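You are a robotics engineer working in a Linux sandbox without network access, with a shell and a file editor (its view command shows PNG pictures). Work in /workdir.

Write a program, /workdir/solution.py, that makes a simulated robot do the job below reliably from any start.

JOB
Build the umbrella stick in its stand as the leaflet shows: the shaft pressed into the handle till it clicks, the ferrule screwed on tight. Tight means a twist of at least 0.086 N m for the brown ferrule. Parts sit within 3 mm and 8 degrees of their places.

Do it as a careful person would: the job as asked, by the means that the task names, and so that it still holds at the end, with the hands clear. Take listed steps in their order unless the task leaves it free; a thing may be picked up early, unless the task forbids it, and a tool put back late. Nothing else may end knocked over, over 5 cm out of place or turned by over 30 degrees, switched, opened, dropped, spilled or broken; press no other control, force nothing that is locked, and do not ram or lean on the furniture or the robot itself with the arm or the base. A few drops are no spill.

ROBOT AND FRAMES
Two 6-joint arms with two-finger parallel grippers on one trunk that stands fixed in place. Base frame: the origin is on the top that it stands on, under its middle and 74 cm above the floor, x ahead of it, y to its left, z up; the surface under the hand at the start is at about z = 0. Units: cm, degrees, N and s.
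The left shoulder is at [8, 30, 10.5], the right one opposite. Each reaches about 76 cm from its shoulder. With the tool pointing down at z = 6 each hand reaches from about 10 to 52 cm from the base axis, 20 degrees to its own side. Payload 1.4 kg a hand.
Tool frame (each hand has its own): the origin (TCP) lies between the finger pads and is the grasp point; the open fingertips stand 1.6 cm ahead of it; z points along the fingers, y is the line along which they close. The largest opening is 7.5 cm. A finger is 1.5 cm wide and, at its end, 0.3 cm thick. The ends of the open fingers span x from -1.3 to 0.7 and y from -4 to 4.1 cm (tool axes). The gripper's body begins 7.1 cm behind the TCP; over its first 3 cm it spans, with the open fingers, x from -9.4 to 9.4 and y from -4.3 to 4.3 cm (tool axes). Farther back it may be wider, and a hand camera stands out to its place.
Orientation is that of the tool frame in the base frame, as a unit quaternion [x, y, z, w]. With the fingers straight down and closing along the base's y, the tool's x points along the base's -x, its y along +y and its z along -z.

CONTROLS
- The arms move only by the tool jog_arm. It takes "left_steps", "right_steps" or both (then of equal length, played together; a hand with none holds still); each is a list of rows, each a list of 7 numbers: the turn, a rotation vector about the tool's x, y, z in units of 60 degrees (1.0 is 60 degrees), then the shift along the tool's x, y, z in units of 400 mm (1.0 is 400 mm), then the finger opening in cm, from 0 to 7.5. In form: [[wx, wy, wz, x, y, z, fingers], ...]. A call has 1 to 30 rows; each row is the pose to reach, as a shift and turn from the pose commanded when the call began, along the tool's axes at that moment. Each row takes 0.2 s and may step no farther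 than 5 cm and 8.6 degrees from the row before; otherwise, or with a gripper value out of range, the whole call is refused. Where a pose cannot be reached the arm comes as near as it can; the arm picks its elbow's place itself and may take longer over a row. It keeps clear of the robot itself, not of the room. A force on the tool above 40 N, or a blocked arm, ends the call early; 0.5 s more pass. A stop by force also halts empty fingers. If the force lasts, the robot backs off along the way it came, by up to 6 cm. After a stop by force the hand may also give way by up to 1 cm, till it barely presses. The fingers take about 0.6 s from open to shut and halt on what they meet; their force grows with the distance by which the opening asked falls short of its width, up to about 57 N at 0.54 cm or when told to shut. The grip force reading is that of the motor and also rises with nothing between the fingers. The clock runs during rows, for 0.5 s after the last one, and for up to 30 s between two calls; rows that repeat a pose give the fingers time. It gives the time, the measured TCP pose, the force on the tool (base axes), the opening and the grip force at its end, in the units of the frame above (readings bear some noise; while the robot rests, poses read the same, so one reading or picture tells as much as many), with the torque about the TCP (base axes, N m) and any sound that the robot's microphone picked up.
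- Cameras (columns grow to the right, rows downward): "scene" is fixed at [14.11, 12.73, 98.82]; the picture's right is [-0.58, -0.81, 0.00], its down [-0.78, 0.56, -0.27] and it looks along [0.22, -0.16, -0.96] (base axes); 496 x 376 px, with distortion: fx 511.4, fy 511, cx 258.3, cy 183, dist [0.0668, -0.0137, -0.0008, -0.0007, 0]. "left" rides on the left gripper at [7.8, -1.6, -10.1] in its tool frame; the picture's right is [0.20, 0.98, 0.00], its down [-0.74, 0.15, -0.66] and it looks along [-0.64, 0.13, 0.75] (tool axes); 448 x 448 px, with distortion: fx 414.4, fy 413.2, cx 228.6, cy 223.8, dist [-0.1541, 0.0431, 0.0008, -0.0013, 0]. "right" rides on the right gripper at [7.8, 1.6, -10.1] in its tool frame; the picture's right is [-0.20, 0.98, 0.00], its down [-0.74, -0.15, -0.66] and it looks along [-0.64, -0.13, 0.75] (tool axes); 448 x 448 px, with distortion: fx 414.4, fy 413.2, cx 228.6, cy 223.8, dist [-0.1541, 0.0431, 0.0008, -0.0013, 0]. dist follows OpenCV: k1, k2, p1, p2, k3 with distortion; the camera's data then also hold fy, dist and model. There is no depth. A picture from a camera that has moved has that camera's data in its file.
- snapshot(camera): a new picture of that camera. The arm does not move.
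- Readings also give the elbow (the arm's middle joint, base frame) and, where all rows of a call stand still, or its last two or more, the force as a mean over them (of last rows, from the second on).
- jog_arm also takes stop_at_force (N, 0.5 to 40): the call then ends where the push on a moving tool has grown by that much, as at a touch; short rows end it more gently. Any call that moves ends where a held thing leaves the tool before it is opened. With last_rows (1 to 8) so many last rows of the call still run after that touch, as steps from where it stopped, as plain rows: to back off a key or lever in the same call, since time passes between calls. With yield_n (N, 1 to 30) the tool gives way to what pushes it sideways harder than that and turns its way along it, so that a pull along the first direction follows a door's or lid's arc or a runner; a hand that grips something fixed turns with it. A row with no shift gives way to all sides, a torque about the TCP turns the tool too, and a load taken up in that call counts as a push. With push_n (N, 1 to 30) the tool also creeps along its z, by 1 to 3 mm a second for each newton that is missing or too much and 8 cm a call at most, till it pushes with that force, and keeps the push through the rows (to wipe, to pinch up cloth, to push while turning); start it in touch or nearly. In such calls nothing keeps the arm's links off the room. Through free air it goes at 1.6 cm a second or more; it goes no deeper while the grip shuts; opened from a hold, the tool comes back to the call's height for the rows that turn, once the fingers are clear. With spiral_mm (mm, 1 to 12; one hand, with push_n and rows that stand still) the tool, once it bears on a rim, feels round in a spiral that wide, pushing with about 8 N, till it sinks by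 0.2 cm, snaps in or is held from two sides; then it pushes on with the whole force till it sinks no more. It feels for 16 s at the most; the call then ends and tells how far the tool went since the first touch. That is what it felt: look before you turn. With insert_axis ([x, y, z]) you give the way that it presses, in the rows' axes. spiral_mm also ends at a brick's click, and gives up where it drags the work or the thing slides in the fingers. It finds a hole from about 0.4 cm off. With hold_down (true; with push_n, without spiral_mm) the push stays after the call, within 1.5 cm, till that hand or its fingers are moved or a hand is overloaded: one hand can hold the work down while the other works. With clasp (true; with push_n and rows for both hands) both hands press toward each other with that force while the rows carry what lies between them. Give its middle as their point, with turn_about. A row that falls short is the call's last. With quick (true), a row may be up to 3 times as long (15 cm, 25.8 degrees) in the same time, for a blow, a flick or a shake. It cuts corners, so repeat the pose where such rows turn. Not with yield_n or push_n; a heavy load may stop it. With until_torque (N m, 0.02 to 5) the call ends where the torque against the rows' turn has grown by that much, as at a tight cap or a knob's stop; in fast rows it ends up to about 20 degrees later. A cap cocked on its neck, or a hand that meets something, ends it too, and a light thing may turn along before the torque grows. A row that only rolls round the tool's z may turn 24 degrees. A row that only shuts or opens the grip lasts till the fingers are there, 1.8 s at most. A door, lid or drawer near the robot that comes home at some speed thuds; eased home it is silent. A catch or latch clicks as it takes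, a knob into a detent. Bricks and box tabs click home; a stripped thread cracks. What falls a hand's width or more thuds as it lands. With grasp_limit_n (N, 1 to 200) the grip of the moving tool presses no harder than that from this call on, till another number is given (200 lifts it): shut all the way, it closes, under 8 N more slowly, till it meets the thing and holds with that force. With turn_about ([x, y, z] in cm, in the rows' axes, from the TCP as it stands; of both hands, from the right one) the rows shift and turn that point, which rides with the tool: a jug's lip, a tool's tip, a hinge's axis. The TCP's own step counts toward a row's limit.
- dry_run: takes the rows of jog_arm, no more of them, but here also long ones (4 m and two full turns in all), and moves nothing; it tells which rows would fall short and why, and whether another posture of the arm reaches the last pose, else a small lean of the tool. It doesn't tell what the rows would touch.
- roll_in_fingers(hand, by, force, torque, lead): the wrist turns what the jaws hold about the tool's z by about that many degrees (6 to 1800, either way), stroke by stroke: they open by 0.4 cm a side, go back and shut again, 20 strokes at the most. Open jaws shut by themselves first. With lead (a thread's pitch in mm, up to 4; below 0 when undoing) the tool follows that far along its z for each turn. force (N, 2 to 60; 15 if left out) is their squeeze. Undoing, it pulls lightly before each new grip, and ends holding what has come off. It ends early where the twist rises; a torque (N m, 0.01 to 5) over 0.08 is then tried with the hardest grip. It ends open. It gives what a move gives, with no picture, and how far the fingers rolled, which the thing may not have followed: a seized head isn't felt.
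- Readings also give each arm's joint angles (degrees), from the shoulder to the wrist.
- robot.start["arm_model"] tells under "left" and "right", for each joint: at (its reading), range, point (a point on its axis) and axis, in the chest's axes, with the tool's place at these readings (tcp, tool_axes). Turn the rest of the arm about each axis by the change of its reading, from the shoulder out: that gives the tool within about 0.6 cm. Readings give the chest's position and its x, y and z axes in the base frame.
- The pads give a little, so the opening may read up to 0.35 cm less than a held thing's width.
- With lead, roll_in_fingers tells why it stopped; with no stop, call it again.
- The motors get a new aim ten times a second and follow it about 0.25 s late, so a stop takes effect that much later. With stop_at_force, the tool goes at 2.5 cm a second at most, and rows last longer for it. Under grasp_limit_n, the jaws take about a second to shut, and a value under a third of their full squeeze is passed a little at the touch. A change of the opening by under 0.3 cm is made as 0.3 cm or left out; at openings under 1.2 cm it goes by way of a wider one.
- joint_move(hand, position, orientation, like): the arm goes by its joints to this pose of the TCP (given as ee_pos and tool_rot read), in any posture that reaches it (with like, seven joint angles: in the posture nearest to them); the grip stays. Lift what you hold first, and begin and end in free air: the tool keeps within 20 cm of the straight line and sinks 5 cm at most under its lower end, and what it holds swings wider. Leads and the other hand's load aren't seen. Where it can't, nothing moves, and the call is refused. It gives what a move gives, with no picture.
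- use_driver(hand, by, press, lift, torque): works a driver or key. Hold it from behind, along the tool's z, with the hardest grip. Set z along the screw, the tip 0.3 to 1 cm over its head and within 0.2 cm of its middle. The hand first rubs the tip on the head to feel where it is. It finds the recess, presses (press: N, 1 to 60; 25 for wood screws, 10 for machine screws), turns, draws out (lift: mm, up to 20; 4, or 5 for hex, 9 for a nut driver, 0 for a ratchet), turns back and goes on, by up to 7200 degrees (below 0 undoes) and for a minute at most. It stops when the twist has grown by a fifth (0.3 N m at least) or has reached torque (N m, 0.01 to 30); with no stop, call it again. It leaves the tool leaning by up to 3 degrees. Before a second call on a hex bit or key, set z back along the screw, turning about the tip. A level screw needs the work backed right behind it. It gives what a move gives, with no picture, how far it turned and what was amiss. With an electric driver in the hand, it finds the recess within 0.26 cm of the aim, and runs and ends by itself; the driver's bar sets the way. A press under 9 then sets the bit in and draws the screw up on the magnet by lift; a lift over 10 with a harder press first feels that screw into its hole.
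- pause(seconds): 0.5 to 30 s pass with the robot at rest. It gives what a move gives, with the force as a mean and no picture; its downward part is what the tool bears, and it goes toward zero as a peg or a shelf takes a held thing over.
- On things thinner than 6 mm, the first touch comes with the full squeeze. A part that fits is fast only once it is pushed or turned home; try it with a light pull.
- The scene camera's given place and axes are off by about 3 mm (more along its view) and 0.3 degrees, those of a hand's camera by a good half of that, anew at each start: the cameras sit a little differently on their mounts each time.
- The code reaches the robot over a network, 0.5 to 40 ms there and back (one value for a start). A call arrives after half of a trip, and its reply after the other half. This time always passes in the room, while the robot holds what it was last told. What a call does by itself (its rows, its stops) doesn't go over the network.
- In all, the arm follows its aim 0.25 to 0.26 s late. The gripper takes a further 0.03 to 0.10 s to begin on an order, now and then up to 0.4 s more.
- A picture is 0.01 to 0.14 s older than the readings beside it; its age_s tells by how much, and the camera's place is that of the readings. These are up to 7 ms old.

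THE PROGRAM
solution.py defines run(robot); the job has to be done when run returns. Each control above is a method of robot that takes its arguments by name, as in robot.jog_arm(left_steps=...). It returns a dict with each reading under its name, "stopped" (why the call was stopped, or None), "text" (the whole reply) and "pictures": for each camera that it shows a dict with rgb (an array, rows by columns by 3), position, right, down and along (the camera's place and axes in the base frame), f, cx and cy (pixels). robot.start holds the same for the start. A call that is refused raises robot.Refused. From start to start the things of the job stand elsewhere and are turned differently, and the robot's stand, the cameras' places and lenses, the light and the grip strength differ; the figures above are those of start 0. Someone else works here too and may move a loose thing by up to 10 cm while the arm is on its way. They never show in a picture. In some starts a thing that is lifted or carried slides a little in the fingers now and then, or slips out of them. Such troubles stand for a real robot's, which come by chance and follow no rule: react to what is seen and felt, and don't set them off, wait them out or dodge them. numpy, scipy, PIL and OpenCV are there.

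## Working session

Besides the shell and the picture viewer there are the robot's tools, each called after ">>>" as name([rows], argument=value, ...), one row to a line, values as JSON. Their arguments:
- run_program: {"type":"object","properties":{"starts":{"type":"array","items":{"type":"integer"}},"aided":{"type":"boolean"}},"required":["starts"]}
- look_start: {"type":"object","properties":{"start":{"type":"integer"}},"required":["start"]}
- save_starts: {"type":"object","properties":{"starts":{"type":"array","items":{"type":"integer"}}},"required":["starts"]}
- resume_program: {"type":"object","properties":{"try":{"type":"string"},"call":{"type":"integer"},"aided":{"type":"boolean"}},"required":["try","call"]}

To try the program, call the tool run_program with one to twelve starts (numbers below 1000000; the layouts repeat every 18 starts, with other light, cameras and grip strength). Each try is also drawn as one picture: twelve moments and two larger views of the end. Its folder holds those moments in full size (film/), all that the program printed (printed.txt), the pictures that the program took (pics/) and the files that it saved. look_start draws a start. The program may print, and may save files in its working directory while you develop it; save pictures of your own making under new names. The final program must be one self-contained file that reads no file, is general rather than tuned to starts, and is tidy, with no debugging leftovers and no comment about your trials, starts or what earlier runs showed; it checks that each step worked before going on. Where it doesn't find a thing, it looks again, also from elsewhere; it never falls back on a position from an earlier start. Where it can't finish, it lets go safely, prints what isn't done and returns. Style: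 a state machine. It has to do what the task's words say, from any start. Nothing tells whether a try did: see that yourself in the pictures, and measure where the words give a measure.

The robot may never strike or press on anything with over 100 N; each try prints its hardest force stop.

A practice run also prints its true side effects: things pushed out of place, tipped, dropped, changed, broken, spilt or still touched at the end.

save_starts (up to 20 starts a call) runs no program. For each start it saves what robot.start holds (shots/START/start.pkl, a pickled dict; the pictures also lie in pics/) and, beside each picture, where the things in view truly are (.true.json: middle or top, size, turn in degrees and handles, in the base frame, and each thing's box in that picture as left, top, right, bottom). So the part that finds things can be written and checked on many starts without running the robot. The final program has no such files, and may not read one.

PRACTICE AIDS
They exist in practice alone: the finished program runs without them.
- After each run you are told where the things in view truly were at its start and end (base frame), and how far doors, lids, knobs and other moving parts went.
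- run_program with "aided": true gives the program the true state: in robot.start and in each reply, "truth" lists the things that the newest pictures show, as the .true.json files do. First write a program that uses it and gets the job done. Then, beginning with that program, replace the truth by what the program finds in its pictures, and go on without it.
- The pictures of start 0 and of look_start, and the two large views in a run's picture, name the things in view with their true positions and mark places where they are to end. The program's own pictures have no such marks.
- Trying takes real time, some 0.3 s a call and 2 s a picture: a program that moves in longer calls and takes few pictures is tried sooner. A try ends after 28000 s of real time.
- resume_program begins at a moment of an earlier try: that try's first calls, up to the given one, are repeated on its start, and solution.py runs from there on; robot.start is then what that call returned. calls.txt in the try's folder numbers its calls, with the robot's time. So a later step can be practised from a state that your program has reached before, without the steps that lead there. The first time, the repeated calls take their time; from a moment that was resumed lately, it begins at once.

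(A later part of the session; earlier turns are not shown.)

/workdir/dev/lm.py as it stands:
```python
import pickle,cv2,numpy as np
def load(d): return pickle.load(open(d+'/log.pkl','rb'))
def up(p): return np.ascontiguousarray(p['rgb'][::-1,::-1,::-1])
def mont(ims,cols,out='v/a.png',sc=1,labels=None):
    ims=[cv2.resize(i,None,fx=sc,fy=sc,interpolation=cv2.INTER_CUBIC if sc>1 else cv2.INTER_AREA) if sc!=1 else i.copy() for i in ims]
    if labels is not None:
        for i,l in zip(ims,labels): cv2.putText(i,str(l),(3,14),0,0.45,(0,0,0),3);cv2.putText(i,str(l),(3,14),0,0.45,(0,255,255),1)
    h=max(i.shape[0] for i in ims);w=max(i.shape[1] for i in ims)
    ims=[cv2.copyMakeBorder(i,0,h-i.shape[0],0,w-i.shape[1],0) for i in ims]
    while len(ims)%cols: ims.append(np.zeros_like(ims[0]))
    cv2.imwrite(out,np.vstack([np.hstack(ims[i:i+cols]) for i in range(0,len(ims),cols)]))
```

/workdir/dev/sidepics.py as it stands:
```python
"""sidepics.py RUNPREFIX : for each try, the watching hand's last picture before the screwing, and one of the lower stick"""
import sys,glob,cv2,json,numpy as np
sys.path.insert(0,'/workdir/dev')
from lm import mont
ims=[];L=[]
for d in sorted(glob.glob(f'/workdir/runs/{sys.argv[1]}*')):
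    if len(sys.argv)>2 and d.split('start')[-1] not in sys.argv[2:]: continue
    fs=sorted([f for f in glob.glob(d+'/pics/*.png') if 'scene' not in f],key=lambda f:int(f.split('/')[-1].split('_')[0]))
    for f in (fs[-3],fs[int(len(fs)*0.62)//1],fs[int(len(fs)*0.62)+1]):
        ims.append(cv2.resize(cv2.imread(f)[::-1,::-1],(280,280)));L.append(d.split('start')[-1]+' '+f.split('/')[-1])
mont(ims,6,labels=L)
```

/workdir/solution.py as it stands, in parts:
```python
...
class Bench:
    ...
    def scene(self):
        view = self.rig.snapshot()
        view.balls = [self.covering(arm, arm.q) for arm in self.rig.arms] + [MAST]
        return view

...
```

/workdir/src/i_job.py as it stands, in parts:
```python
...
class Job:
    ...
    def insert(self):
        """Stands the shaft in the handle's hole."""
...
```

```bash
cd /workdir && cat runs/042_start493/printed.txt | head; head -3 runs/042_start493/calls.txt | cut -c1-200; grep -n -i scene runs/042_start493/calls.txt | cut -c1-80 | head -60; ls runs/042_start493/pics/*scene.png | wc -l
```

```text
Runner: it did not stay where it was put.
Runner: no hand can get at it.
Runner: it is not to be seen.
Runner: no hand can get at it.
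Runner: it is not to be seen.
Notch: the fingers did not close on it.
Ferrule: twist 0.13 N m.
The umbrella stick is built.
1 0.0 s snapshot
2 5.0 s jog_arm
3 5.7 s joint_move
9
```

View /workdir/runs/042_start493/film.png

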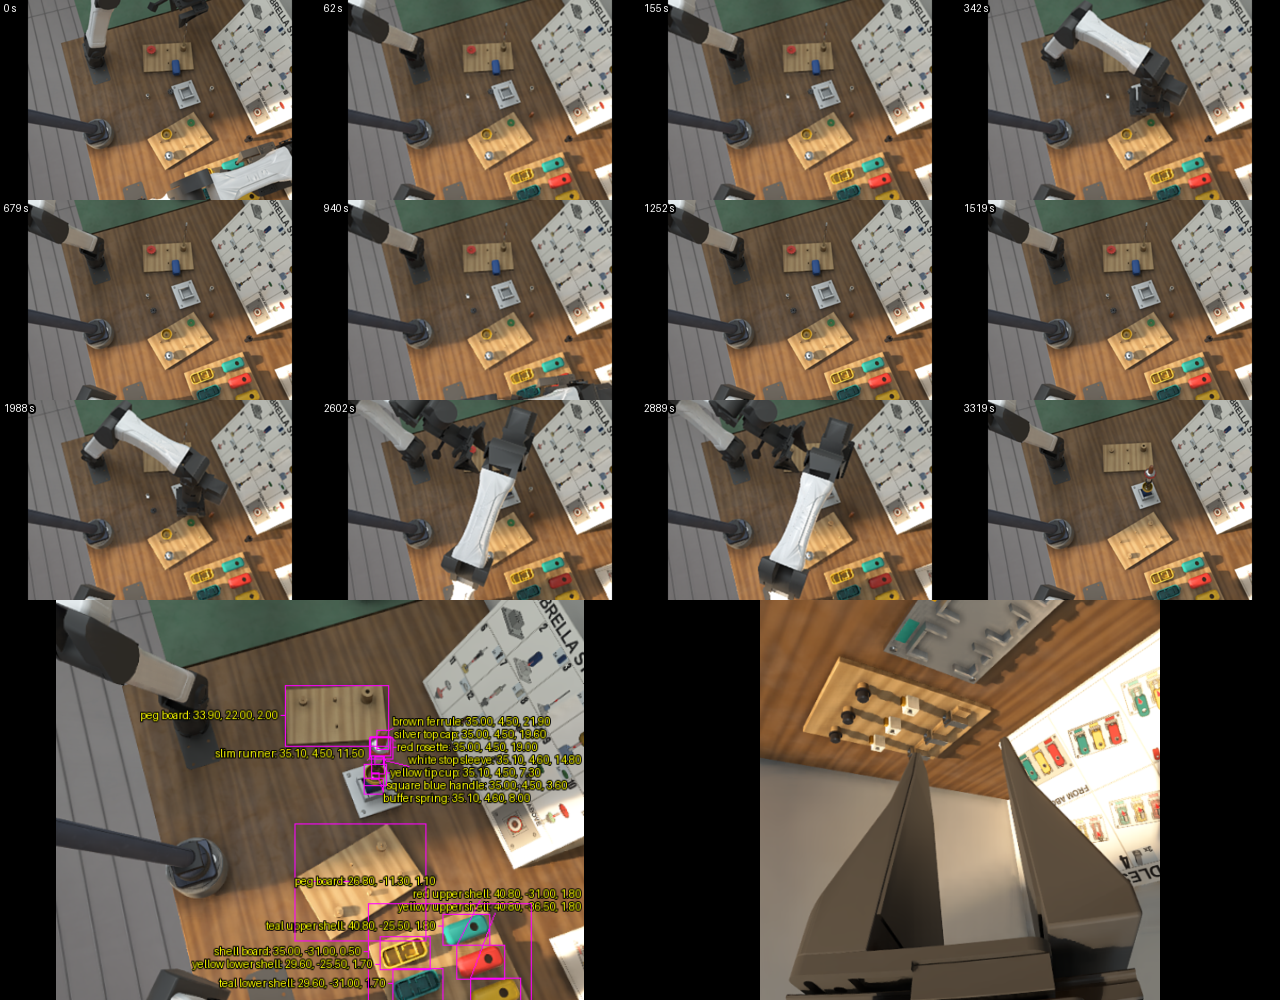

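```bash
cd /workdir && cat > dev/timepics.py <<'E'
"""timepics.py RUN t0 t1 n : hand pictures of a stretch of time"""
import sys,glob,cv2,numpy as np
sys.path.insert(0,'/workdir/dev')
from lm import mont
ims=[];L=[]
for spec in sys.argv[1:]:
    run,t0,t1,n=spec.split(',');d='/workdir/runs/'+run
    T={int(l.split()[0]):float(l.split()[1]) for l in open(d+'/calls.txt') if l[0].isdigit()}
    num=lambda f:int(f.split('/')[-1].split('_')[0])
    fs=[f for f in sorted(glob.glob(d+'/pics/*.png'),key=num) if float(t0)<=T.get(num(f),0)<=float(t1)]
    for i in sorted(set(np.linspace(0,len(fs)-1,int(n)).round().astype(int))):
        f=fs[i];im=cv2.imread(f);ims.append(cv2.resize(im if 'scene' in f else im[::-1,::-1],(280,280)));L.append(f"{run[-3:]} {f.split('/')[-1][:-4]} {T.get(num(f),0):.0f}s")
mont(ims,6,labels=L)
E
OMP_NUM_THREADS=1 python dev/timepics.py 042_start493,280,420,12 042_start493,1540,2020,12
```

```text
(no output)
```

View /workdir/v/a.png

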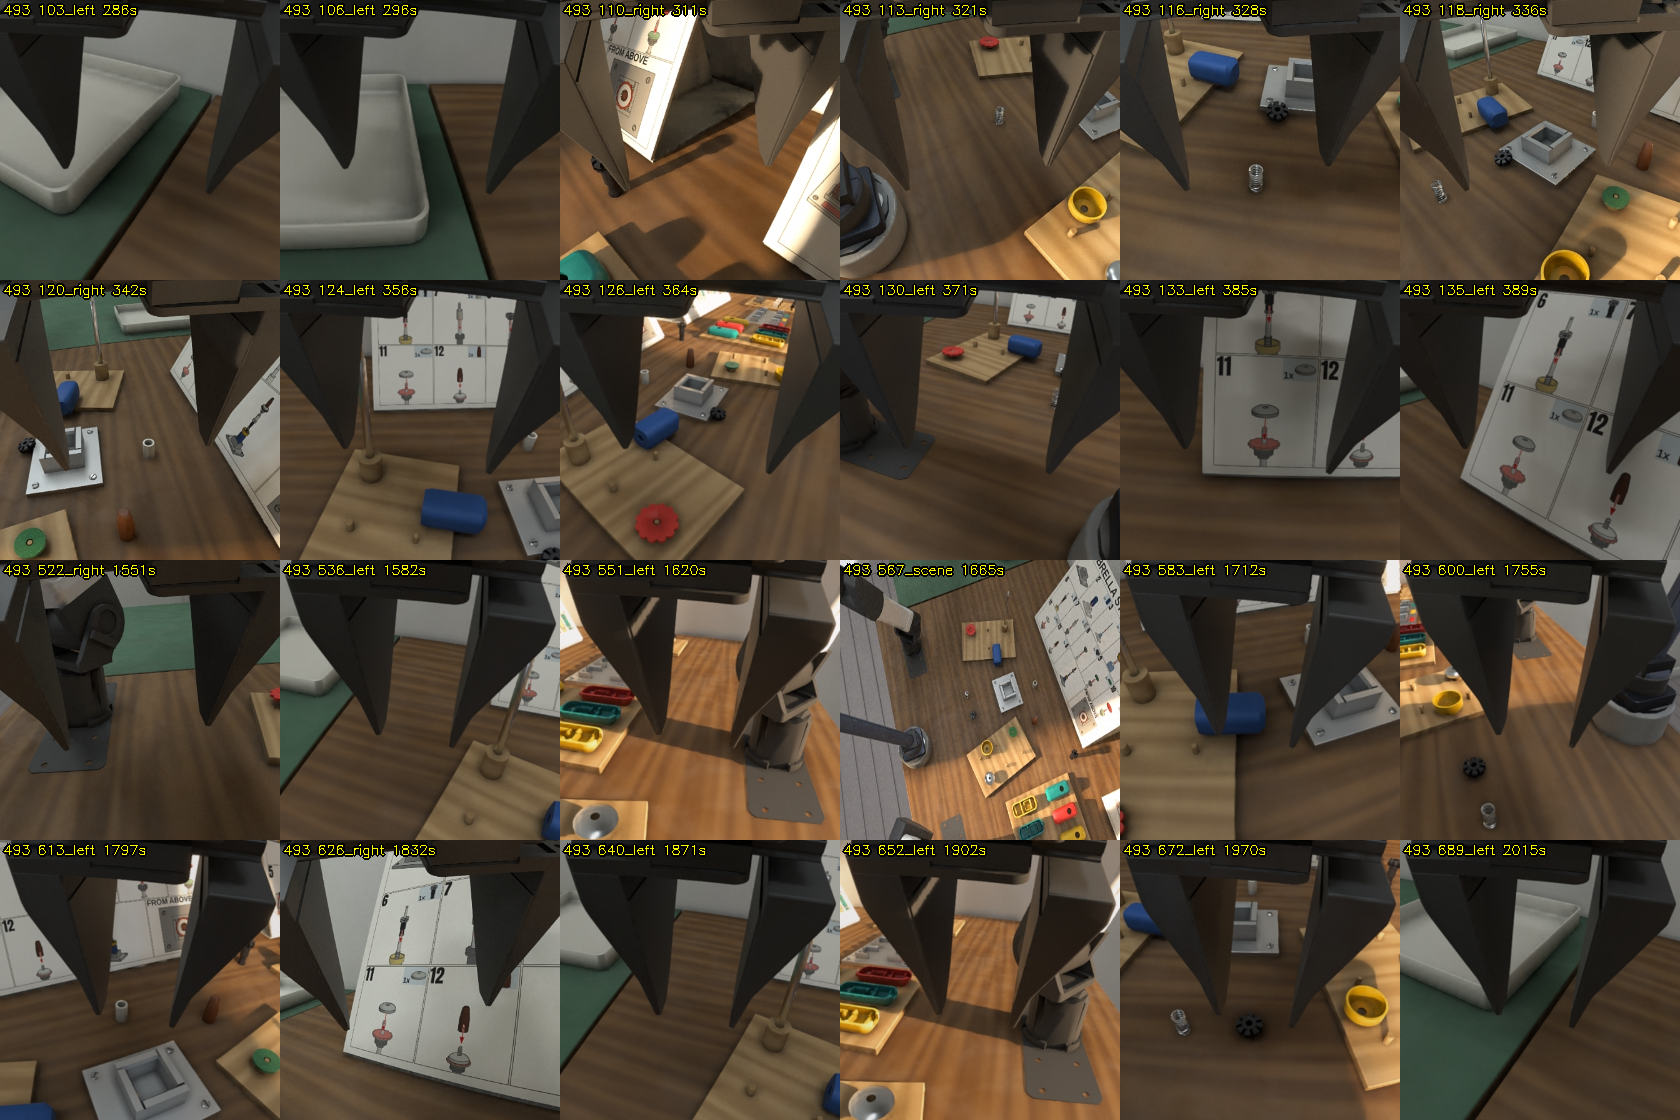

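```bash
cd /workdir && sed -n 1,30p dev/build.py | cut -c1-160; grep -n "def search" -B62 -A34 src/g_bench.py | cut -c1-170
```

```text
"""build.py [final] [resume RUN PATTERN] [stop STATE NAME] [extra FILE]"""
import sys,glob,re,base64,zlib
a=sys.argv[1:];fs=sorted(glob.glob('/workdir/src/[a-x]_*.py'));s=''.join(open(f).read() for f in fs)
if 'final' in a:
    s=re.sub(r'[ ]*# DBG-BEGIN.*?# DBG-END\n','',s,flags=re.S);s=''.join(l for l in s.splitlines(True) if '#DBG' not in l)
else:
    s+=open('/workdir/src/y_debug.py').read()
    if 'resume' in a:
        i=a.index('resume');d=glob.glob(f'/workdir/runs/{a[i+1]}*')[0];f=sorted(glob.glob(f'{d}/ck_*{a[i+2]}*.pkl'))[0]
        s+='RESUME = %r\n'%base64.b64encode(zlib.compress(open(f,'rb').read())).decode();print(d.split('/')[-1],f.split('/')[-1])
    if 'at' in a:
        import pickle;call=int(a[a.index('at')+1]);X=pickle.load(open(d+'/views.pkl','rb'))[2];A={}
        for k in sorted(X['aims']):
            if k<=call: A[X['aims'][k][0]]=X['aims'][k][1].tolist()
        F=[f for f in X['fits'] if pickle.load(open(d+'/views.pkl','rb'))[1][f[1][-1][0]]['call']<=call][-1]
        s+='AT = %r\n'%((call,A,[(n,p.tolist(),h) for n,p,h in F[2]]),)
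    if 'stop' in a: i=a.index('stop');s+='STOP_AFTER = (%r, %r)\n'%(a[i+1],a[i+2])
    if 'extra' in a: s+=open(a[a.index('extra')+1]).read()
compile(s,'solution.py','exec');open('/workdir/solution.py','w').write(s)
304-            found += hunt(view, name, allowed, self.support, 3 if view.arm else 7)
305-        distinct = []
306-        for score, thing in sorted(found, key=lambda option: -option[0]):
307-            if score > 0.12 and all(norm(middle_of(thing) - point) > 2 for _, point in distinct):
308-                distinct.append((score, middle_of(thing)))
309-        return distinct
310-
311-    def verify(self, name, point, eager):
312-        """How well a part at a point explains the hand pictures; if eager, takes those that are missing."""
313-        for _ in range(3):
314-            if len(self.sightings(point)) >= 2 or not eager or not self.look(point):
315-                break
316-        views = self.sightings(point)
317-        if not views:
318-            return 0.0, None
319-        score, thing = examine(views, name, point, self.support, self.screens(name, point))
320-        self.rig.log("  verify", name, point, len(views), round(score, 2), middle_of(thing), thing.place[:3, 2])  #DBG
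321-        if not self.unclaimed(name, carry(thing.place, np.outer([0.3, 1, 1.7], thing.shape.middle))).all():
322-            score *= 0.6
323-        score *= 0.8 ** sum(norm(spot - middle_of(thing)) < 1.5 for spot in self.misses[name])
324-        if name == "handle" and score > LIKENESS[name] and tilt_of(thing) > 20:
325-            self.find_hole(thing)
326-        return score, thing
327-
328-    def find_hole(self, handle):
329-        """Looks at an end of the handle, and turns its frame over if the hole is at the other end than was thought."""
330-        over = handle.place @ turning_over(handle)
331-        ends = [place @ pose(2 * handle.shape.middle) for place in (handle.place, over)]
332-        for _ in range(5):
333-            options = [(angle_between(view.eye - end[:3, 3], end[:3, 2]), k, view)
334-                       for k, end in enumerate(ends) for view in self.views
335-                       if norm(view.eye - end[:3, 3]) < 40 and in_sight(view, carry(end, circle(1, 0, 8))).all()]
336-            angle, k, view = min(options, key=lambda option: option[0], default=(90, 0, None))
337-            if angle < 68:
338-                seen = handle.at(handle.place)
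339-                locate([view], seen, (0.6, 0.6, 0.6))
340-                face = moved(ends[k], seen.place[:3, 3] - handle.place[:3, 3])
341-                rings = carry(face, [circle(radius, 0) for radius in (0.1, 0.3, 0.5, 0.9)])
342-                light = sample(shades(view), view.project(rings))[..., 2]
343-                self.rig.log("hole", k, angle, np.median(light[3]) - np.min(light[:3]))  #DBG
344-                if (np.median(light[3]) - np.min(light[:3]) > 0.3) == (k == 1):
345-                    handle.place = over
346-                return
347-            self.look(middle_of(handle), 24, 30)
348-
349-    def find(self, name, pictures, known=0.0):
350-        """Looks for a part where some pictures hint at it, and notes it if it beats a score. Returns the better one."""
351-        hints, best, where = self.hints(name, pictures)[:7], known, None
352-        self.rig.log("hints", name, [(round(float(s), 2), p[:2].round(0)) for s, p in hints])  #DBG
353-        for likelihood, point in hints:
354-            if likelihood < 0.9 * best * hints[0][0]:
355-                break
356-            score, thing = self.verify(name, point, best < SURE + 0.1)
357-            if score > best:
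358-                best, where = score, thing
359-        if where is not None and len(self.sightings(middle_of(where))) < 2:
360-            best, where = self.verify(name, middle_of(where), True)
361-        if best <= max(known, LIKENESS[name] * 0.8 ** min(self.in_vain[name], 2)):
362-            return known
363-        self.note(name, where)
364-        return best
365-
366:    def search(self, name, tour=()):
367-        """Looks for a part from above, in earlier hand pictures, then patch by patch, till it is plainly found."""
368-        score, plain = self.find(name, self.scenes), LIKENESS[name] + 0.1
369-        if score < plain and tour:
370-            score = self.find(name, tour, score)
371-        for x, y in PATCHES:
372-            if score < plain and self.look(np.array([x, y, 1.0]), 30):
373-                score = self.find(name, self.views[-1:], score)
374-        self.in_vain[name] = 0 if score else self.in_vain[name] + 1
375-        return score > 0
376-
377-    def find_clutter(self):
378-        """Notes whatever else the scene pictures show on the table as low obstacles."""
379-        (x0, y0), (x1, y1) = WORK_AREA
380-        grid = np.mgrid[x0:x1:1.5, y0:y1:1.5, 1:2].reshape(3, -1).T
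381-        known = [p for thing in self.things.values() for p in footprint(thing)]
382-        grid = grid[self.open_table(grid, 1.0) & (prism_distance(grid * [1, 1, 0], known).min(1) > 1.5)]
383-        taken = np.zeros(len(grid), bool)
384-        for view in self.scenes:
385-            pixels, mask = view.project(grid), np.ones((view.height, view.width), np.uint8)
386-            for thing in self.things.values():
387-                corners = view.project(carry(thing.place, thing.shape.points)).astype(np.int32)
388-                cv2.fillConvexPoly(mask, cv2.convexHull(corners), 0)
389-            wood = sample(cv2.blur(layers(view, "table")[..., 3], (3, 3)), pixels)
390-            taken |= (wood < 0.35) & (sample(cv2.erode(mask, np.ones((7, 7))), pixels) > 0) & in_sight(view, grid)
391-        self.clutter = grid[taken & (prism_distance(grid * [1, 1, 0], self.rig.obstacles["robot"]).min(1) > 3)]
392-
393-    def mind_clutter(self, point):
394-        near = self.clutter[norm(self.clutter - point, axis=1) < 16]
395-        self.rig.obstacles["clutter"] = [prism(pose(cell), radius=1.3, top=2.8) for cell in near]
```

```bash
cd /workdir && sed -n 283,304p src/g_bench.py | cut -c1-170; grep -n "def hunt" -A42 src/f_find.py | cut -c1-150; grep -n "^COLOURS" -A12 src/*.py | cut -c1-170; grep -n "^PATCHES\|^WORK_AREA\|^SEARCH_ORDER" -A1 src/*.py | cut -c1-170; python dev/build.py stop NEXT None; sed -i "s/^STOP_AFTER = ('NEXT', 'None')/STOP_AFTER = ('NEXT', None)/" solution.py; tail -2 solution.py
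```

```text
        hints = [standing(peg, [view for view in self.views if norm(view.eye - peg) < 48] + self.scenes)[0]
                 for peg in pegs]
        self.rig.log("holder", np.sort(hints)[::-1][:4])  #DBG
        for peg in pegs[np.argsort(hints)[:-5:-1]]:
            while len(self.sightings(peg + 3 * UP)) < 2 and self.look(peg + 3 * UP, 24):
                pass
            score, shaft = standing(peg, self.sightings(peg + 3 * UP))
            self.rig.log("holder", peg, score.round(2), shaft.place[:3, 3] - peg)  #DBG
            if score > 0.34:
                self.note("holder", Thing("holder", pose(peg)))
                self.note("shaft", shaft)
                return True
        return False

    def hints(self, name, pictures):
        """Places where pictures hint at a part, the likeliest first."""
        found = []
        for view in pictures:
            def allowed(points):
                return self.open_table(points) & self.unclaimed(name, points) & in_sight(view, points)

            found += hunt(view, name, allowed, self.support, 3 if view.arm else 7)
277:def hunt(view, name, allowed, support, count):
278-    """The places in a picture that look most like a thing, best first, with their scores."""
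279-    found, reach = [], 0.5 + 0.25 * SHAPES[name].radius
280-    for pixel in blobs(view, name, allowed, count):
281-        options = [(resting(name, view, pixel, rotation, support), weight) for rotation, weight in postures(name)]
282-        options = [(weight * locate([view], thing, (reach, reach, 0))[0], thing) for thing, weight in options]
283-        score, thing = max(options, key=lambda option: option[0])
284-        found.append((score * (1 - spill(view, thing)) ** 2, thing))
285-    return sorted(found, key=lambda option: -option[0])
286-
287-
288-def find_plate(views, name, allowed):
289-    """A score, and a plain rectangular plate where it stands out best from the table on all four sides."""
290-    pitch, middle, gap = 0.25, np.array([30.0, 0.0, 0.7]), 3
291-    line = np.arange(-170, 171) * pitch
292-    cells = np.stack(np.meshgrid(line, line, 0.0), -1)[:, :, 0]
293-    size, coarse, charts = cells.shape[:2], cells[::4, ::4].reshape(-1, 3) + middle, []
294-
295-    def spread_out(flags):
296-        return cv2.resize(np.float32(flags).reshape(cells[::4, ::4].shape[:2]), size)
297-
298-    for view in views:
299-        shade, seen = sample(shades(view), view.project(cells + middle)), spread_out(in_sight(view, coarse))
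300-        gaudy = np.any(abs(shade - (0.2, 0.35, 0))[..., :2] > (0.4, 0.55), -1)
301-        charts.append(np.float32(np.dstack([shade @ CONTRASTS[name], seen, gaudy * seen])))
302-    free, options = spread_out(allowed(coarse)), []
303-    halves = np.round(SHAPES[name].points[:, :2].max(0) / pitch).astype(int)
304-    for yaw in range(0, 180, 3):
305-        matrix = cv2.getRotationMatrix2D((size[0] // 2,) * 2, yaw, 1.0)
306-        score, *images = (cv2.warpAffine(chart, matrix, size) for chart in (free, *charts))
307-        inside = cv2.blur(sum(images), (2 * halves).tolist())
308-        score *= (1 - inside[..., 2] / (inside[..., 1] + 0.01)) ** 6
309-        for axis, way in itertools.product((0, 1), (1, -1)):
310-            sums = 0
311-            for image in images:
312-                inner, outer = (np.roll(image, -way * (halves[axis] + step), 1 - axis) for step in (-gap, gap))
313-                seen = inner[..., 1] * outer[..., 1]
314-                sums += np.dstack([np.clip(inner[..., 0] - outer[..., 0] - 0.3, 0, 1) * seen, seen])
315-            sums = cv2.blur(sums / np.maximum(sums[..., 1:], 1), np.where([axis, 1 - axis], 2 * halves - 1, 1).tolist())
316-            score *= (sums[..., 0] + 0.015) / (sums[..., 1] + 0.06)
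317-        cell = np.unravel_index(score.argmax(), score.shape)
318-        place = pose((spin(2, yaw) @ cells[cell] + middle) * [1, 1, 0], spin(2, yaw))
319-        options.append((score[cell] ** 0.25, Thing(name, place)))
src/f_find.py:9:COLOURS = {"stand": [((-0.08, -0.06, 4.5), (0.12, 0.14, 6.0))], "board": [((0.1, 0.36, 4.5), (0.25, 0.62, 6.0))],
src/f_find.py-10-           "handle": [((-0.8, -0.8, 3.0), (-0.15, -0.18, 5.4))], "shaft": [((-0.1, -0.1, 2.0), (0.4, 0.6, 6.0))],
src/f_find.py-11-           "cup": [((0.12, 0.75, 3.3), (0.42, 2.5, 5.4))], "ferrule": [((0.45, 0.38, 3.0), (0.75, 0.85, 4.7))],
src/f_find.py-12-           "washer": [((-0.8, 0.15, 3.2), (-0.12, 0.7, 5.2))], "rosette": [((0.7, -0.1, 3.3), (1.6, 0.4, 5.3))],
src/f_find.py-13-           "table": [((0.22, 0.2, 3.6), (0.42, 0.44, 4.85))], "fingers": [((-0.1, -0.1, 2.0), (0.35, 0.34, 4.7))],
src/f_find.py-14-           "spring": GREY, "sleeve": GREY, "cap": GREY, "runner": BLACK, "notch": BLACK}
src/f_find.py-15-CONTRASTS = {"stand": (-3.5, -3.5, 0.5), "board": (-7.0, 7.0, 2.3)}      # from the table's shade to a plate's
src/f_find.py-16-SURE = 0.6
src/f_find.py-17-VIEW_DOUBT = np.repeat([0.06, 0.1], 3)
src/f_find.py-18-WORK_AREA = np.array([[-2.0, -38.0], [60.0, 44.0]])
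src/f_find.py-19-
src/f_find.py-20-
src/f_find.py-21-@functools.lru_cache(6)
src/f_find.py:18:WORK_AREA = np.array([[-2.0, -38.0], [60.0, 44.0]])
src/f_find.py-19-
--
src/g_bench.py:8:SEARCH_ORDER = ("handle", "rosette", "washer", "cup", "ferrule", "cap", "runner", "notch", "sleeve", "spring")
src/g_bench.py-9-LIKENESS = collections.defaultdict(lambda: 0.35, handle=0.25, ferrule=0.22)      # least score of a part that is found
--
src/g_bench.py:20:PATCHES = [(x, y) for y, way in ((0, 1), (16, -1), (30, 1), (-16, -1), (-30, 1)) for x in (14, 30, 44)[::way]]
src/g_bench.py-21-MAST = np.linspace((0, 0, 7), (-19, 0, 55), 20), np.full(20, 2.6)       # balls that cover the trunk's mast
# DBG-END
STOP_AFTER = ('NEXT', None)
```

>>> run_program(starts=[493], aided=true)

```text
start 493: the program ran to its end; ended at 705 s after 212 calls; force stops 0; side effects: none; picture: runs/043_start493/film.png
truly, at the start (base frame, cm): square blue handle middle [34.9, 15.6, 2.4], turned 165.0 degrees; yellow tip cup middle [22.7, -8.1, 1.8], turned -160.0 degrees; buffer spring middle [20.9, 8.4, 1.3], turned 108.0 degrees; slim runner middle [49.2, -19.3, 2.2], turned -174.0 degrees; white stop sleeve middle [45.0, 3.2, 1.1], turned 115.0 degrees; top notch middle [29.9, 7.5, 0.8], turned 171.0 degrees; green felt washer middle [32.5, -7.0, 2.1], turned -78.0 degrees; red rosette middle [28.4, 26.7, 2.1], turned -106.0 degrees; silver top cap middle [21.0, -15.6, 2.3], turned -78.0 degrees; short shaft middle [40.9, 23.2, 9.7], turned -106.0 degrees; brown ferrule middle [40.9, -6.5, 1.9], turned 28.0 degrees; red upper shell middle [40.8, -31.0, 1.8], turned -90.0 degrees; teal upper shell middle [40.8, -25.5, 1.8], turned -90.0 degrees; yellow upper shell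 middle [40.8, -36.5, 1.8], turned -90.0 degrees; shell board middle [35.0, -31.0, 0.5], turned -90.0 degrees; teal lower shell middle [29.6, -31.0, 1.7], turned -90.0 degrees
truly, at the end (base frame, cm): square blue handle middle [34.9, 15.6, 2.4], turned 165.0 degrees; yellow tip cup middle [22.7, -8.1, 1.8], turned -160.0 degrees; buffer spring middle [20.9, 8.4, 1.3], turned 108.0 degrees; slim runner middle [49.2, -19.3, 2.2], turned -174.0 degrees; white stop sleeve middle [45.0, 3.2, 1.1], turned 115.0 degrees; top notch middle [29.9, 7.5, 0.8], turned 171.0 degrees; green felt washer middle [32.5, -7.0, 2.1], turned -78.0 degrees; red rosette middle [28.4, 26.7, 2.1], turned -106.0 degrees; silver top cap middle [21.0, -15.6, 2.3], turned -78.0 degrees; short shaft middle [40.9, 23.2, 9.7], turned -106.0 degrees; brown ferrule middle [40.9, -6.5, 1.9], turned 28.0 degrees; red upper shell middle [40.8, -31.0, 1.8], turned -90.0 degrees; teal upper shell middle [40.8, -25.5, 1.8], turned -90.0 degrees; shell board middle [35.0, -31.0, 0.5], turned -90.0 degrees; handle leaflet middle [63.4, -52.5, 13.3], turned -90.0 degrees; teal lower shell middle [29.6, -31.0, 1.7], turned -90.0 degrees
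```

```bash
cd /workdir && cp dev/final_041.py solution.py && grep -v "look\b" runs/043_start493/log.txt | cut -c1-210 | grep -n -E "runner|notch" | head -60; sed -n 1,8p src/f_find.py | cut -c1-160; sed -n 21,62p src/f_find.py | cut -c1-150; sed -n 245,276p src/f_find.py | cut -c1-150
```

```text
22:[57 125s] hints runner [(0.45, array([30.,  5.])), (0.43, array([37., 45.])), (0.41, array([12., 36.])), (0.29, array([ 49., -22.])), (0.21, array([34., 12.])), (0.18, array([37., 12.])), (0.13, array([35.,  0.
23:[57 125s]   verify runner [29.96  5.13  2.2 ] 2 0.4 [30.31  4.59  1.63] [ 0.05  0.97 -0.23]
24:[63 146s]   verify runner [37.42 45.07  1.11] 2 0.05 [37.23 43.72  0.87] [-0.25 -0.97 -0.07]
25:[69 162s]   verify runner [12.33 35.89  2.2 ] 1 0.28 [11.83 36.08  1.13] [-0.3  -0.95  0.05]
26:[73 172s]   verify runner [ 48.6  -21.96   2.2 ] 2 0.29 [ 48.66 -21.52   2.11] [-0. -0.  1.]
27:[73 172s]   verify runner [33.65 12.16  1.11] 2 0.19 [34.47 13.09  1.19] [ 0.08  0.99 -0.14]
28:[73 172s]   verify runner [37.24 12.05  1.11] 3 0.22 [36.82 12.04  1.15] [-0.99  0.06 -0.09]
29:[73 172s] hints runner [(0.37, array([31.,  5.])), (0.31, array([60., 45.])), (0.29, array([29.,  7.])), (0.29, array([ 53., -27.])), (0.28, array([  9., -30.])), (0.26, array([45.,  1.])), (0.23, array([34., 1
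30:[73 172s]   verify runner [30.66  4.75  1.11] 3 0.35 [30.42  4.53  1.28] [-0.04  1.    0.03]
31:[78 198s]   verify runner [60.02 44.73  1.11] 2 0.19 [60.29 45.01  1.28] [ 0.96  0.09 -0.28]
32:[78 198s]   verify runner [29.45  6.65  2.2 ] 3 0.32 [30.3   5.09  1.33] [-0.06  0.98 -0.18]
33:[81 208s]   verify runner [ 53.21 -26.79   1.11] 2 0.03 [ 51.74 -25.25   2.48] [0. 0. 1.]
34:[87 227s]   verify runner [  9.21 -29.83   1.11] 1 0.27 [  8.66 -28.56   1.06] [-0.15  0.99  0.05]
35:[87 227s]   verify runner [44.94  1.18  1.11] 2 0.21 [46.27 -0.09  1.1 ] [-0.65  0.71  0.26]
36:[87 227s]   verify runner [33.92 14.29  1.11] 2 0.3 [33.98 13.22  1.  ] [ 0.87 -0.4  -0.29]
37:[89 233s] hints runner [(0.24, array([34.,  1.])), (0.2, array([22.,  8.])), (0.16, array([ 33., -38.]))]
38:[89 233s]   verify runner [34.02  1.18  1.91] 3 0.19 [35.36  2.57  1.71] [ 0.15  0.98 -0.15]
39:[91 238s]   verify runner [21.54  7.68  1.11] 2 0.19 [21.72  7.36  2.56] [-0.  0.  1.]
40:[96 251s]   verify runner [ 33.46 -38.38   1.11] 2 0.02 [ 34.51 -39.3    1.53] [-0.36  0.88  0.3 ]
41:[98 256s] hints runner [(0.29, array([31.,  7.])), (0.24, array([34., 11.])), (0.13, array([54., 18.]))]
42:[98 256s]   verify runner [31.34  6.66  1.11] 3 0.25 [30.9   5.96  1.01] [0.03 0.94 0.34]
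43:[98 256s]   verify runner [34.39 11.19  1.11] 2 0.17 [34.9  11.77  0.91] [ 0.19 -0.98  0.1 ]
44:[98 256s]   verify runner [54.23 17.58  1.11] 2 0.13 [54.59 16.79  1.03] [ 0.42 -0.89  0.16]
45:[100 262s] hints runner [(0.34, array([31.,  7.])), (0.16, array([37.,  1.]))]
46:[100 262s]   verify runner [30.73  6.72  1.11] 3 0.34 [30.38  5.1   1.32] [ 0.01  0.99 -0.14]
47:[100 262s]   verify runner [36.57  0.71  1.91] 3 0.2 [36.14  1.81  1.84] [0.93 0.3  0.22]
48:[103 274s] hints runner [(0.15, array([36.,  5.])), (0.14, array([34., 15.])), (0.13, array([34.,  5.]))]
49:[103 274s]   verify runner [36.36  5.23  1.91] 3 0.2 [34.81  4.22  2.7 ] [ 0.9  -0.4   0.19]
50:[103 274s]   verify runner [34.01 14.6   1.11] 3 0.2 [35.04 14.9   1.81] [0.81 0.55 0.18]
51:[103 274s]   verify runner [33.54  5.18  1.91] 3 0.21 [32.17  6.34  1.32] [-0.99 -0.07  0.08]
52:[105 281s] hints runner [(0.36, array([ 53., -32.])), (0.17, array([34., 16.])), (0.17, array([ 31., -37.]))]
53:[105 281s]   verify runner [ 53.24 -31.62   1.11] 2 0.02 [ 54.26 -32.92   2.16] [-0. -0.  1.]
54:[105 281s]   verify runner [33.55 15.62  2.01] 3 0.22 [35.03 15.14  1.61] [0.77 0.62 0.12]
55:[105 281s]   verify runner [ 31.13 -37.32   1.11] 2 0.05 [ 30.29 -35.87   1.27] [-0.37  0.93 -0.05]
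56:[108 292s] hints runner [(0.33, array([33., 13.])), (0.2, array([52., 19.])), (0.16, array([61., 17.]))]
57:[108 292s]   verify runner [33.31 13.17  1.11] 3 0.24 [34.71 12.36  0.74] [ 0.66 -0.7  -0.27]
58:[108 292s]   verify runner [51.71 18.51  1.11] 3 0.12 [53.24 20.15  1.16] [-0.16  0.98  0.12]
59:[113 306s]   verify runner [60.85 16.6   1.11] 2 0.12 [60.95 15.92  1.49] [-0.82  0.55  0.15]
60:[117 319s] hints runner []
61:[121 330s] hints runner [(0.36, array([62., 45.])), (0.27, array([51., 46.]))]
62:[121 330s]   verify runner [62.18 45.16  1.11] 2 0.2 [61.41 45.08  1.22] [-0.98  0.17  0.11]
63:[121 330s]   verify runner [51.36 45.7   1.11] 3 0.19 [52.62 45.62  1.29] [-0.96  0.23  0.13]
64:[123 336s] hints runner [(0.13, array([61., 40.])), (0.12, array([35., 42.]))]
65:[125 340s]   verify runner [61.44 39.61  1.11] 2 0.1 [61.21 40.83  1.49] [ 0.97 -0.15  0.19]
66:[125 340s]   verify runner [35.34 41.64  1.11] 2 0.11 [35.36 41.46  0.92] [ 0.91 -0.4   0.05]
67:[127 346s] hints runner [(0.3, array([ 52., -24.]))]
68:[127 346s]   verify runner [ 51.63 -24.36   1.11] 3 0.07 [ 50.4  -22.84   1.52] [-0.75  0.66 -0.03]
69:[129 351s] hints runner [(0.14, array([31., -2.]))]
70:[129 351s]   verify runner [31.39 -2.42  1.11] 3 0.18 [33.08 -2.6   1.15] [ 0.95 -0.2   0.24]
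71:[132 366s] hints runner []
72:[134 372s] hints runner [(0.2, array([ 52., -21.]))]
73:[134 372s]   verify runner [ 52.15 -21.09   1.11] 3 0.13 [ 51.37 -21.96   1.61] [-0.94  0.33 -0.05]
74:[136 375s] hints runner [(0.2, array([ 51., -38.]))]
75:[138 380s]   verify runner [ 50.62 -38.4    1.11] 2 0.1 [ 52.16 -39.71   1.2 ] [ 0.44 -0.9  -0.01]
76:[138 380s] hints notch [(0.57, array([39., 44.])), (0.47, array([46., 33.])), (0.42, array([ 50., -22.])), (0.4, array([13., 37.])), (0.28, array([33., 13.])), (0.27, array([37., 12.])), (0.2, array([45.,  1.])
77:[138 380s]   verify notch [38.53 44.36  0.65] 2 0.06 [37.48 42.98  1.28] [-0.17 -0.72  0.67]
78:[141 394s]   verify notch [46.48 32.84  0.65] 2 0.01 [45.94 31.68  1.17] [ 0.74 -0.06  0.67]
79:[141 394s]   verify notch [ 49.61 -21.75   0.97] 3 0.23 [ 50.14 -21.68   1.12] [-0.  0.  1.]
80:[141 394s]   verify notch [33.33 13.42  0.97] 3 0.21 [33.82 13.01  0.61] [0. 0. 1.]
81:[141 394s]   verify notch [37.38 11.51  1.17] 3 0.31 [37.26 12.12  1.25] [-0.72  0.7   0.  ]


# -------------------------------------------------------------------------------- finding things

# A shade is (log red/green, log green/blue, log brightness); a colour is a list of ranges of shades.
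TABLE = np.array([0.29, 0.33, 4.62])
GREY = [((-0.08, -0.06, 4.3), (0.15, 0.19, 6.0))]
BLACK = [((-0.1, -0.1, 2.0), (0.18, 0.19, 4.5)), ((0.1, 0.05, 2.0), (0.35, 0.34, 3.7))]
@functools.lru_cache(6)
def shades(view):
    logs = np.log(cv2.GaussianBlur(view.rgb.astype(np.float32), (0, 0), 1.0 if view.arm else 0.4) + 8)
    return np.dstack([logs[..., 0] - logs[..., 1], logs[..., 1] - logs[..., 2], logs.mean(2)])


def table_tint(views):
    """A camera's colour cast, from the wood of the table."""
    grid = np.mgrid[8:48, -22:25, 0:1].reshape(3, -1).T
    wood = np.vstack([sample(shades(view), view.project(grid[in_sight(view, grid)])) for view in views])
    wood = wood[wood[:, 0] > np.percentile(wood[:, 0], 40)]
    return np.clip(np.median(wood, 0) - TABLE, [-0.12, -0.12, -0.3], [0.12, 0.12, 0.3])


@functools.lru_cache(8)
def layers(view, name):
    """A picture's shades, and as a fourth layer how well each pixel has a thing's colour, from 0 to 1."""
    image = shades(view) - view.tint.astype(np.float32)
    beyond = [np.sum((np.maximum(np.maximum(low - image, image - high), 0) / np.float32([0.06, 0.07, 0.25])) ** 2, 2)
              for low, high in np.float32(COLOURS[name])]
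    return np.dstack([image, 1 / (1 + np.min(beyond, 0)) ** 2])


def looks(view, thing):
    """The layers by which a thing is known; a spring in the fingers goes by its ribs."""
    if thing.name == "spring" and thing.holder:
        return ribbing(view, thing)[..., None] * np.float32([0.25, 0, 0, 1])
    return layers(view, thing.name)


def all_round(edges, normals):
    """The mean of some edges' strengths (..., n), lessened where one side of the outline has none."""
    sides = np.maximum(normals @ circle(1, 0, 6)[:, :2].T - 0.3, 0)
    return np.sqrt(edges.mean(-1) * np.exp(np.log((edges @ sides + 0.4) / (sides.sum(0) + 1)).mean(-1)))


def colour_chart(view, thing, reach, screens):
    """How well a thing's outline and colour fit a picture at shifts of up to `reach` pixels, and the chart's step."""
    place, step = thing.seen_at(view), np.clip(reach / 14, 0.6, 2.2)
    eye = carry(inverse(place), view.eye)
    size = thing.shape.radius * view.focal[0] / norm(eye - thing.shape.middle)
    _, pixels, normals, rim = contour(view, thing, screens, np.clip(size / 7, 1.0, 8.0))
    shape, level = SHAPES[name], 0.6
    rise = -((shape.points - shape.middle) @ rotation[2]).min()
    for _ in range(2):
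        level = support(name, view.on_level([pixel], level + rise)[0])
    return Thing(name, pose(view.on_level([pixel], level + rise)[0] - rotation @ shape.middle, rotation))


def blobs(view, name, allowed, count):
    """Pixels in the middle of patches that have a thing's colour and size, the clearest first."""
    shape, ((x0, y0), (x1, y1)) = SHAPES[name], WORK_AREA
    grid = np.mgrid[x0:x1:0.2, y0:y1:0.2, 0:1].transpose(1, 2, 3, 0)[:, :, 0] + UP * (0.5 + shape.height / 2)
    pixels = view.project(grid)
    chart, size = sample(layers(view, name), pixels)[..., 3] * view.inside(pixels), 3 * shape.radius
    core = cv2.GaussianBlur(chart, (0, 0), size)
    around = [np.roll(core, step, (0, 1)) for step in np.round(circle(3.2 * size, 0, 8)[:, :2]).astype(int)]
    strength = core - (np.sort(around, 0)[-2] if size < 8 else 0)
    peaks = np.argwhere((strength == cv2.dilate(strength, np.ones((int(size) * 4 + 1,) * 2))) & (strength > 0.01))
    peaks = peaks[allowed(grid[tuple(peaks.T)]) & view.inside(pixels[tuple(peaks.T)])] if len(peaks) else peaks
    return [pixels[i, j] for i, j in sorted(peaks, key=lambda peak: -strength[tuple(peak)])[:count]]


def spill(view, thing):
    """The share of a thing's surroundings that has its colour as well; told for bright things and toppled grey ones."""
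    toppled = COLOURS[thing.name] is GREY and tilt_of(thing) > 20
    if not toppled and thing.name not in ("handle", "cup", "washer", "rosette"):
        return 0.0
    pixels, ways = view.project(carry(thing.place, thing.shape.points)), circle(1, 0, 24)[:, :2]
    centre, gap = pixels.mean(0), 0.5 * view.focal[0] / norm(middle_of(thing) - view.eye) + 1
    around = centre + ways * (((pixels - centre) @ ways.T).max(0) + gap)[:, None]
    return max(0.0, sample(layers(view, thing.name), around)[:, 3].mean() - 0.12 * toppled)
```

```bash
cd /workdir && md5sum solution.py dev/final_041.py && python - <<'E'
import glob,re
# where the hands waited long / rough timeline of the tries with retries
for r in ('042_start488','042_start490','042_start491'):
    fs=sorted(glob.glob(f'runs/{r}/pics/*scene.png'));T={int(l.split()[0]):float(l.split()[1]) for l in open(f'runs/{r}/calls.txt') if l[0].isdigit()}
    print(r,[(f.split('/')[-1][:-10],T.get(int(f.split('/')[-1].split('_')[0]))) for f in fs])
E
OMP_NUM_THREADS=1 python dev/sidepics.py 042
```

```text
5bfab2612a00bfa2eb6f0217f7f98f0c  solution.py
5bfab2612a00bfa2eb6f0217f7f98f0c  dev/final_041.py
042_start488 [('000', None), ('001', 0.1), ('011', 25.3)]
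042_start490 [('000', None), ('001', 0.1), ('011', 25.7), ('449', 715.0)]
042_start491 [('000', None), ('001', 0.0), ('011', 25.1)]
```

View /workdir/v/a.png

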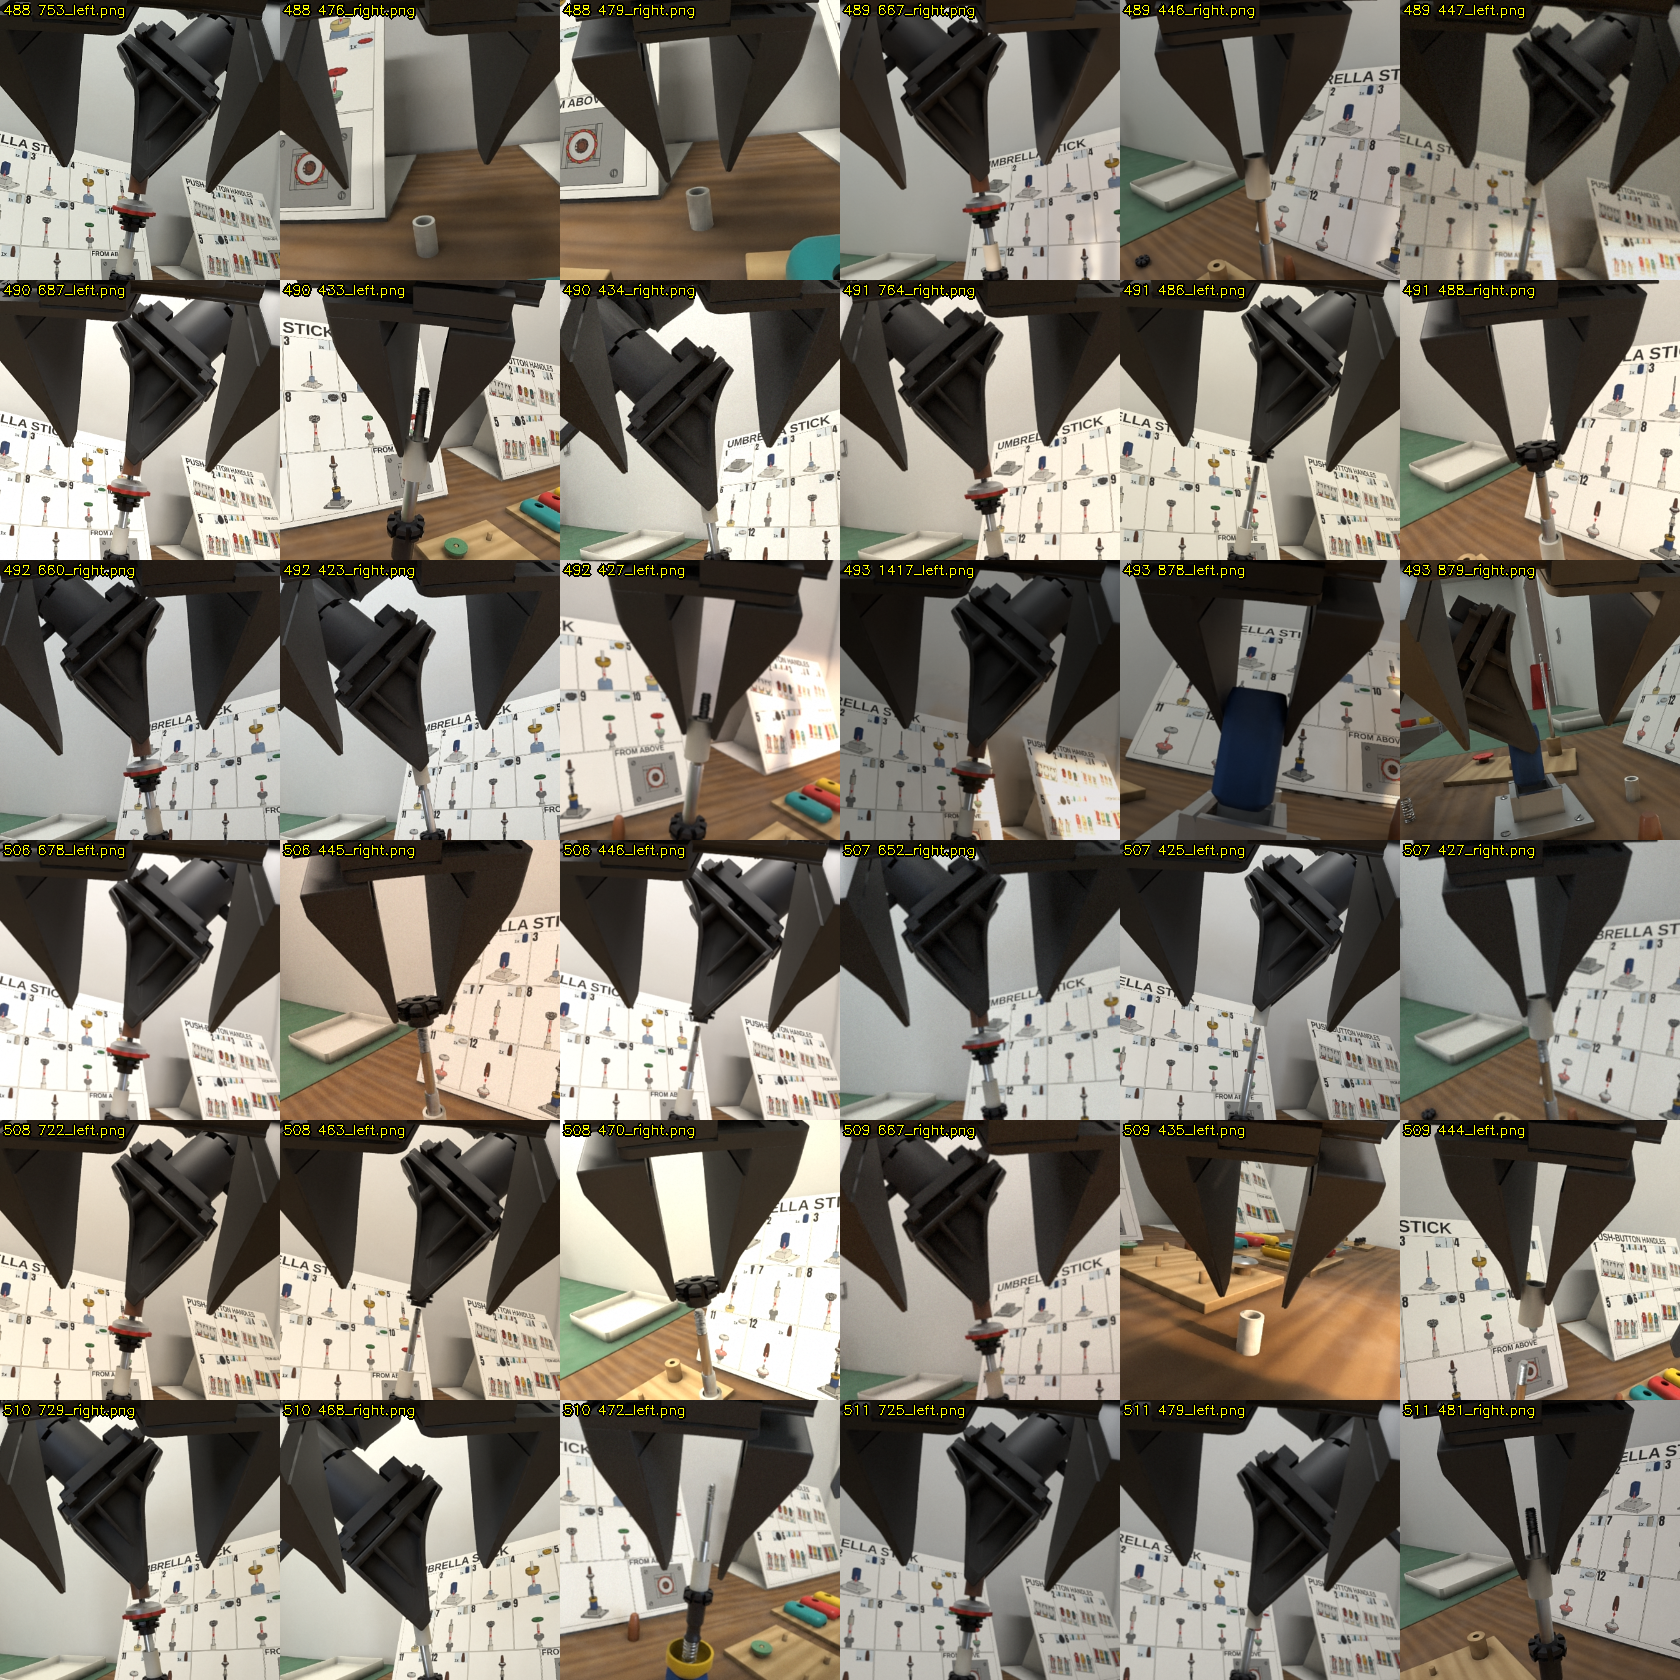

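```bash
cd /workdir && OMP_NUM_THREADS=1 python dev/timepics.py 042_start488,170,290,12 042_start490,685,770,6 042_start491,740,930,12
```

```text
(no output)
```

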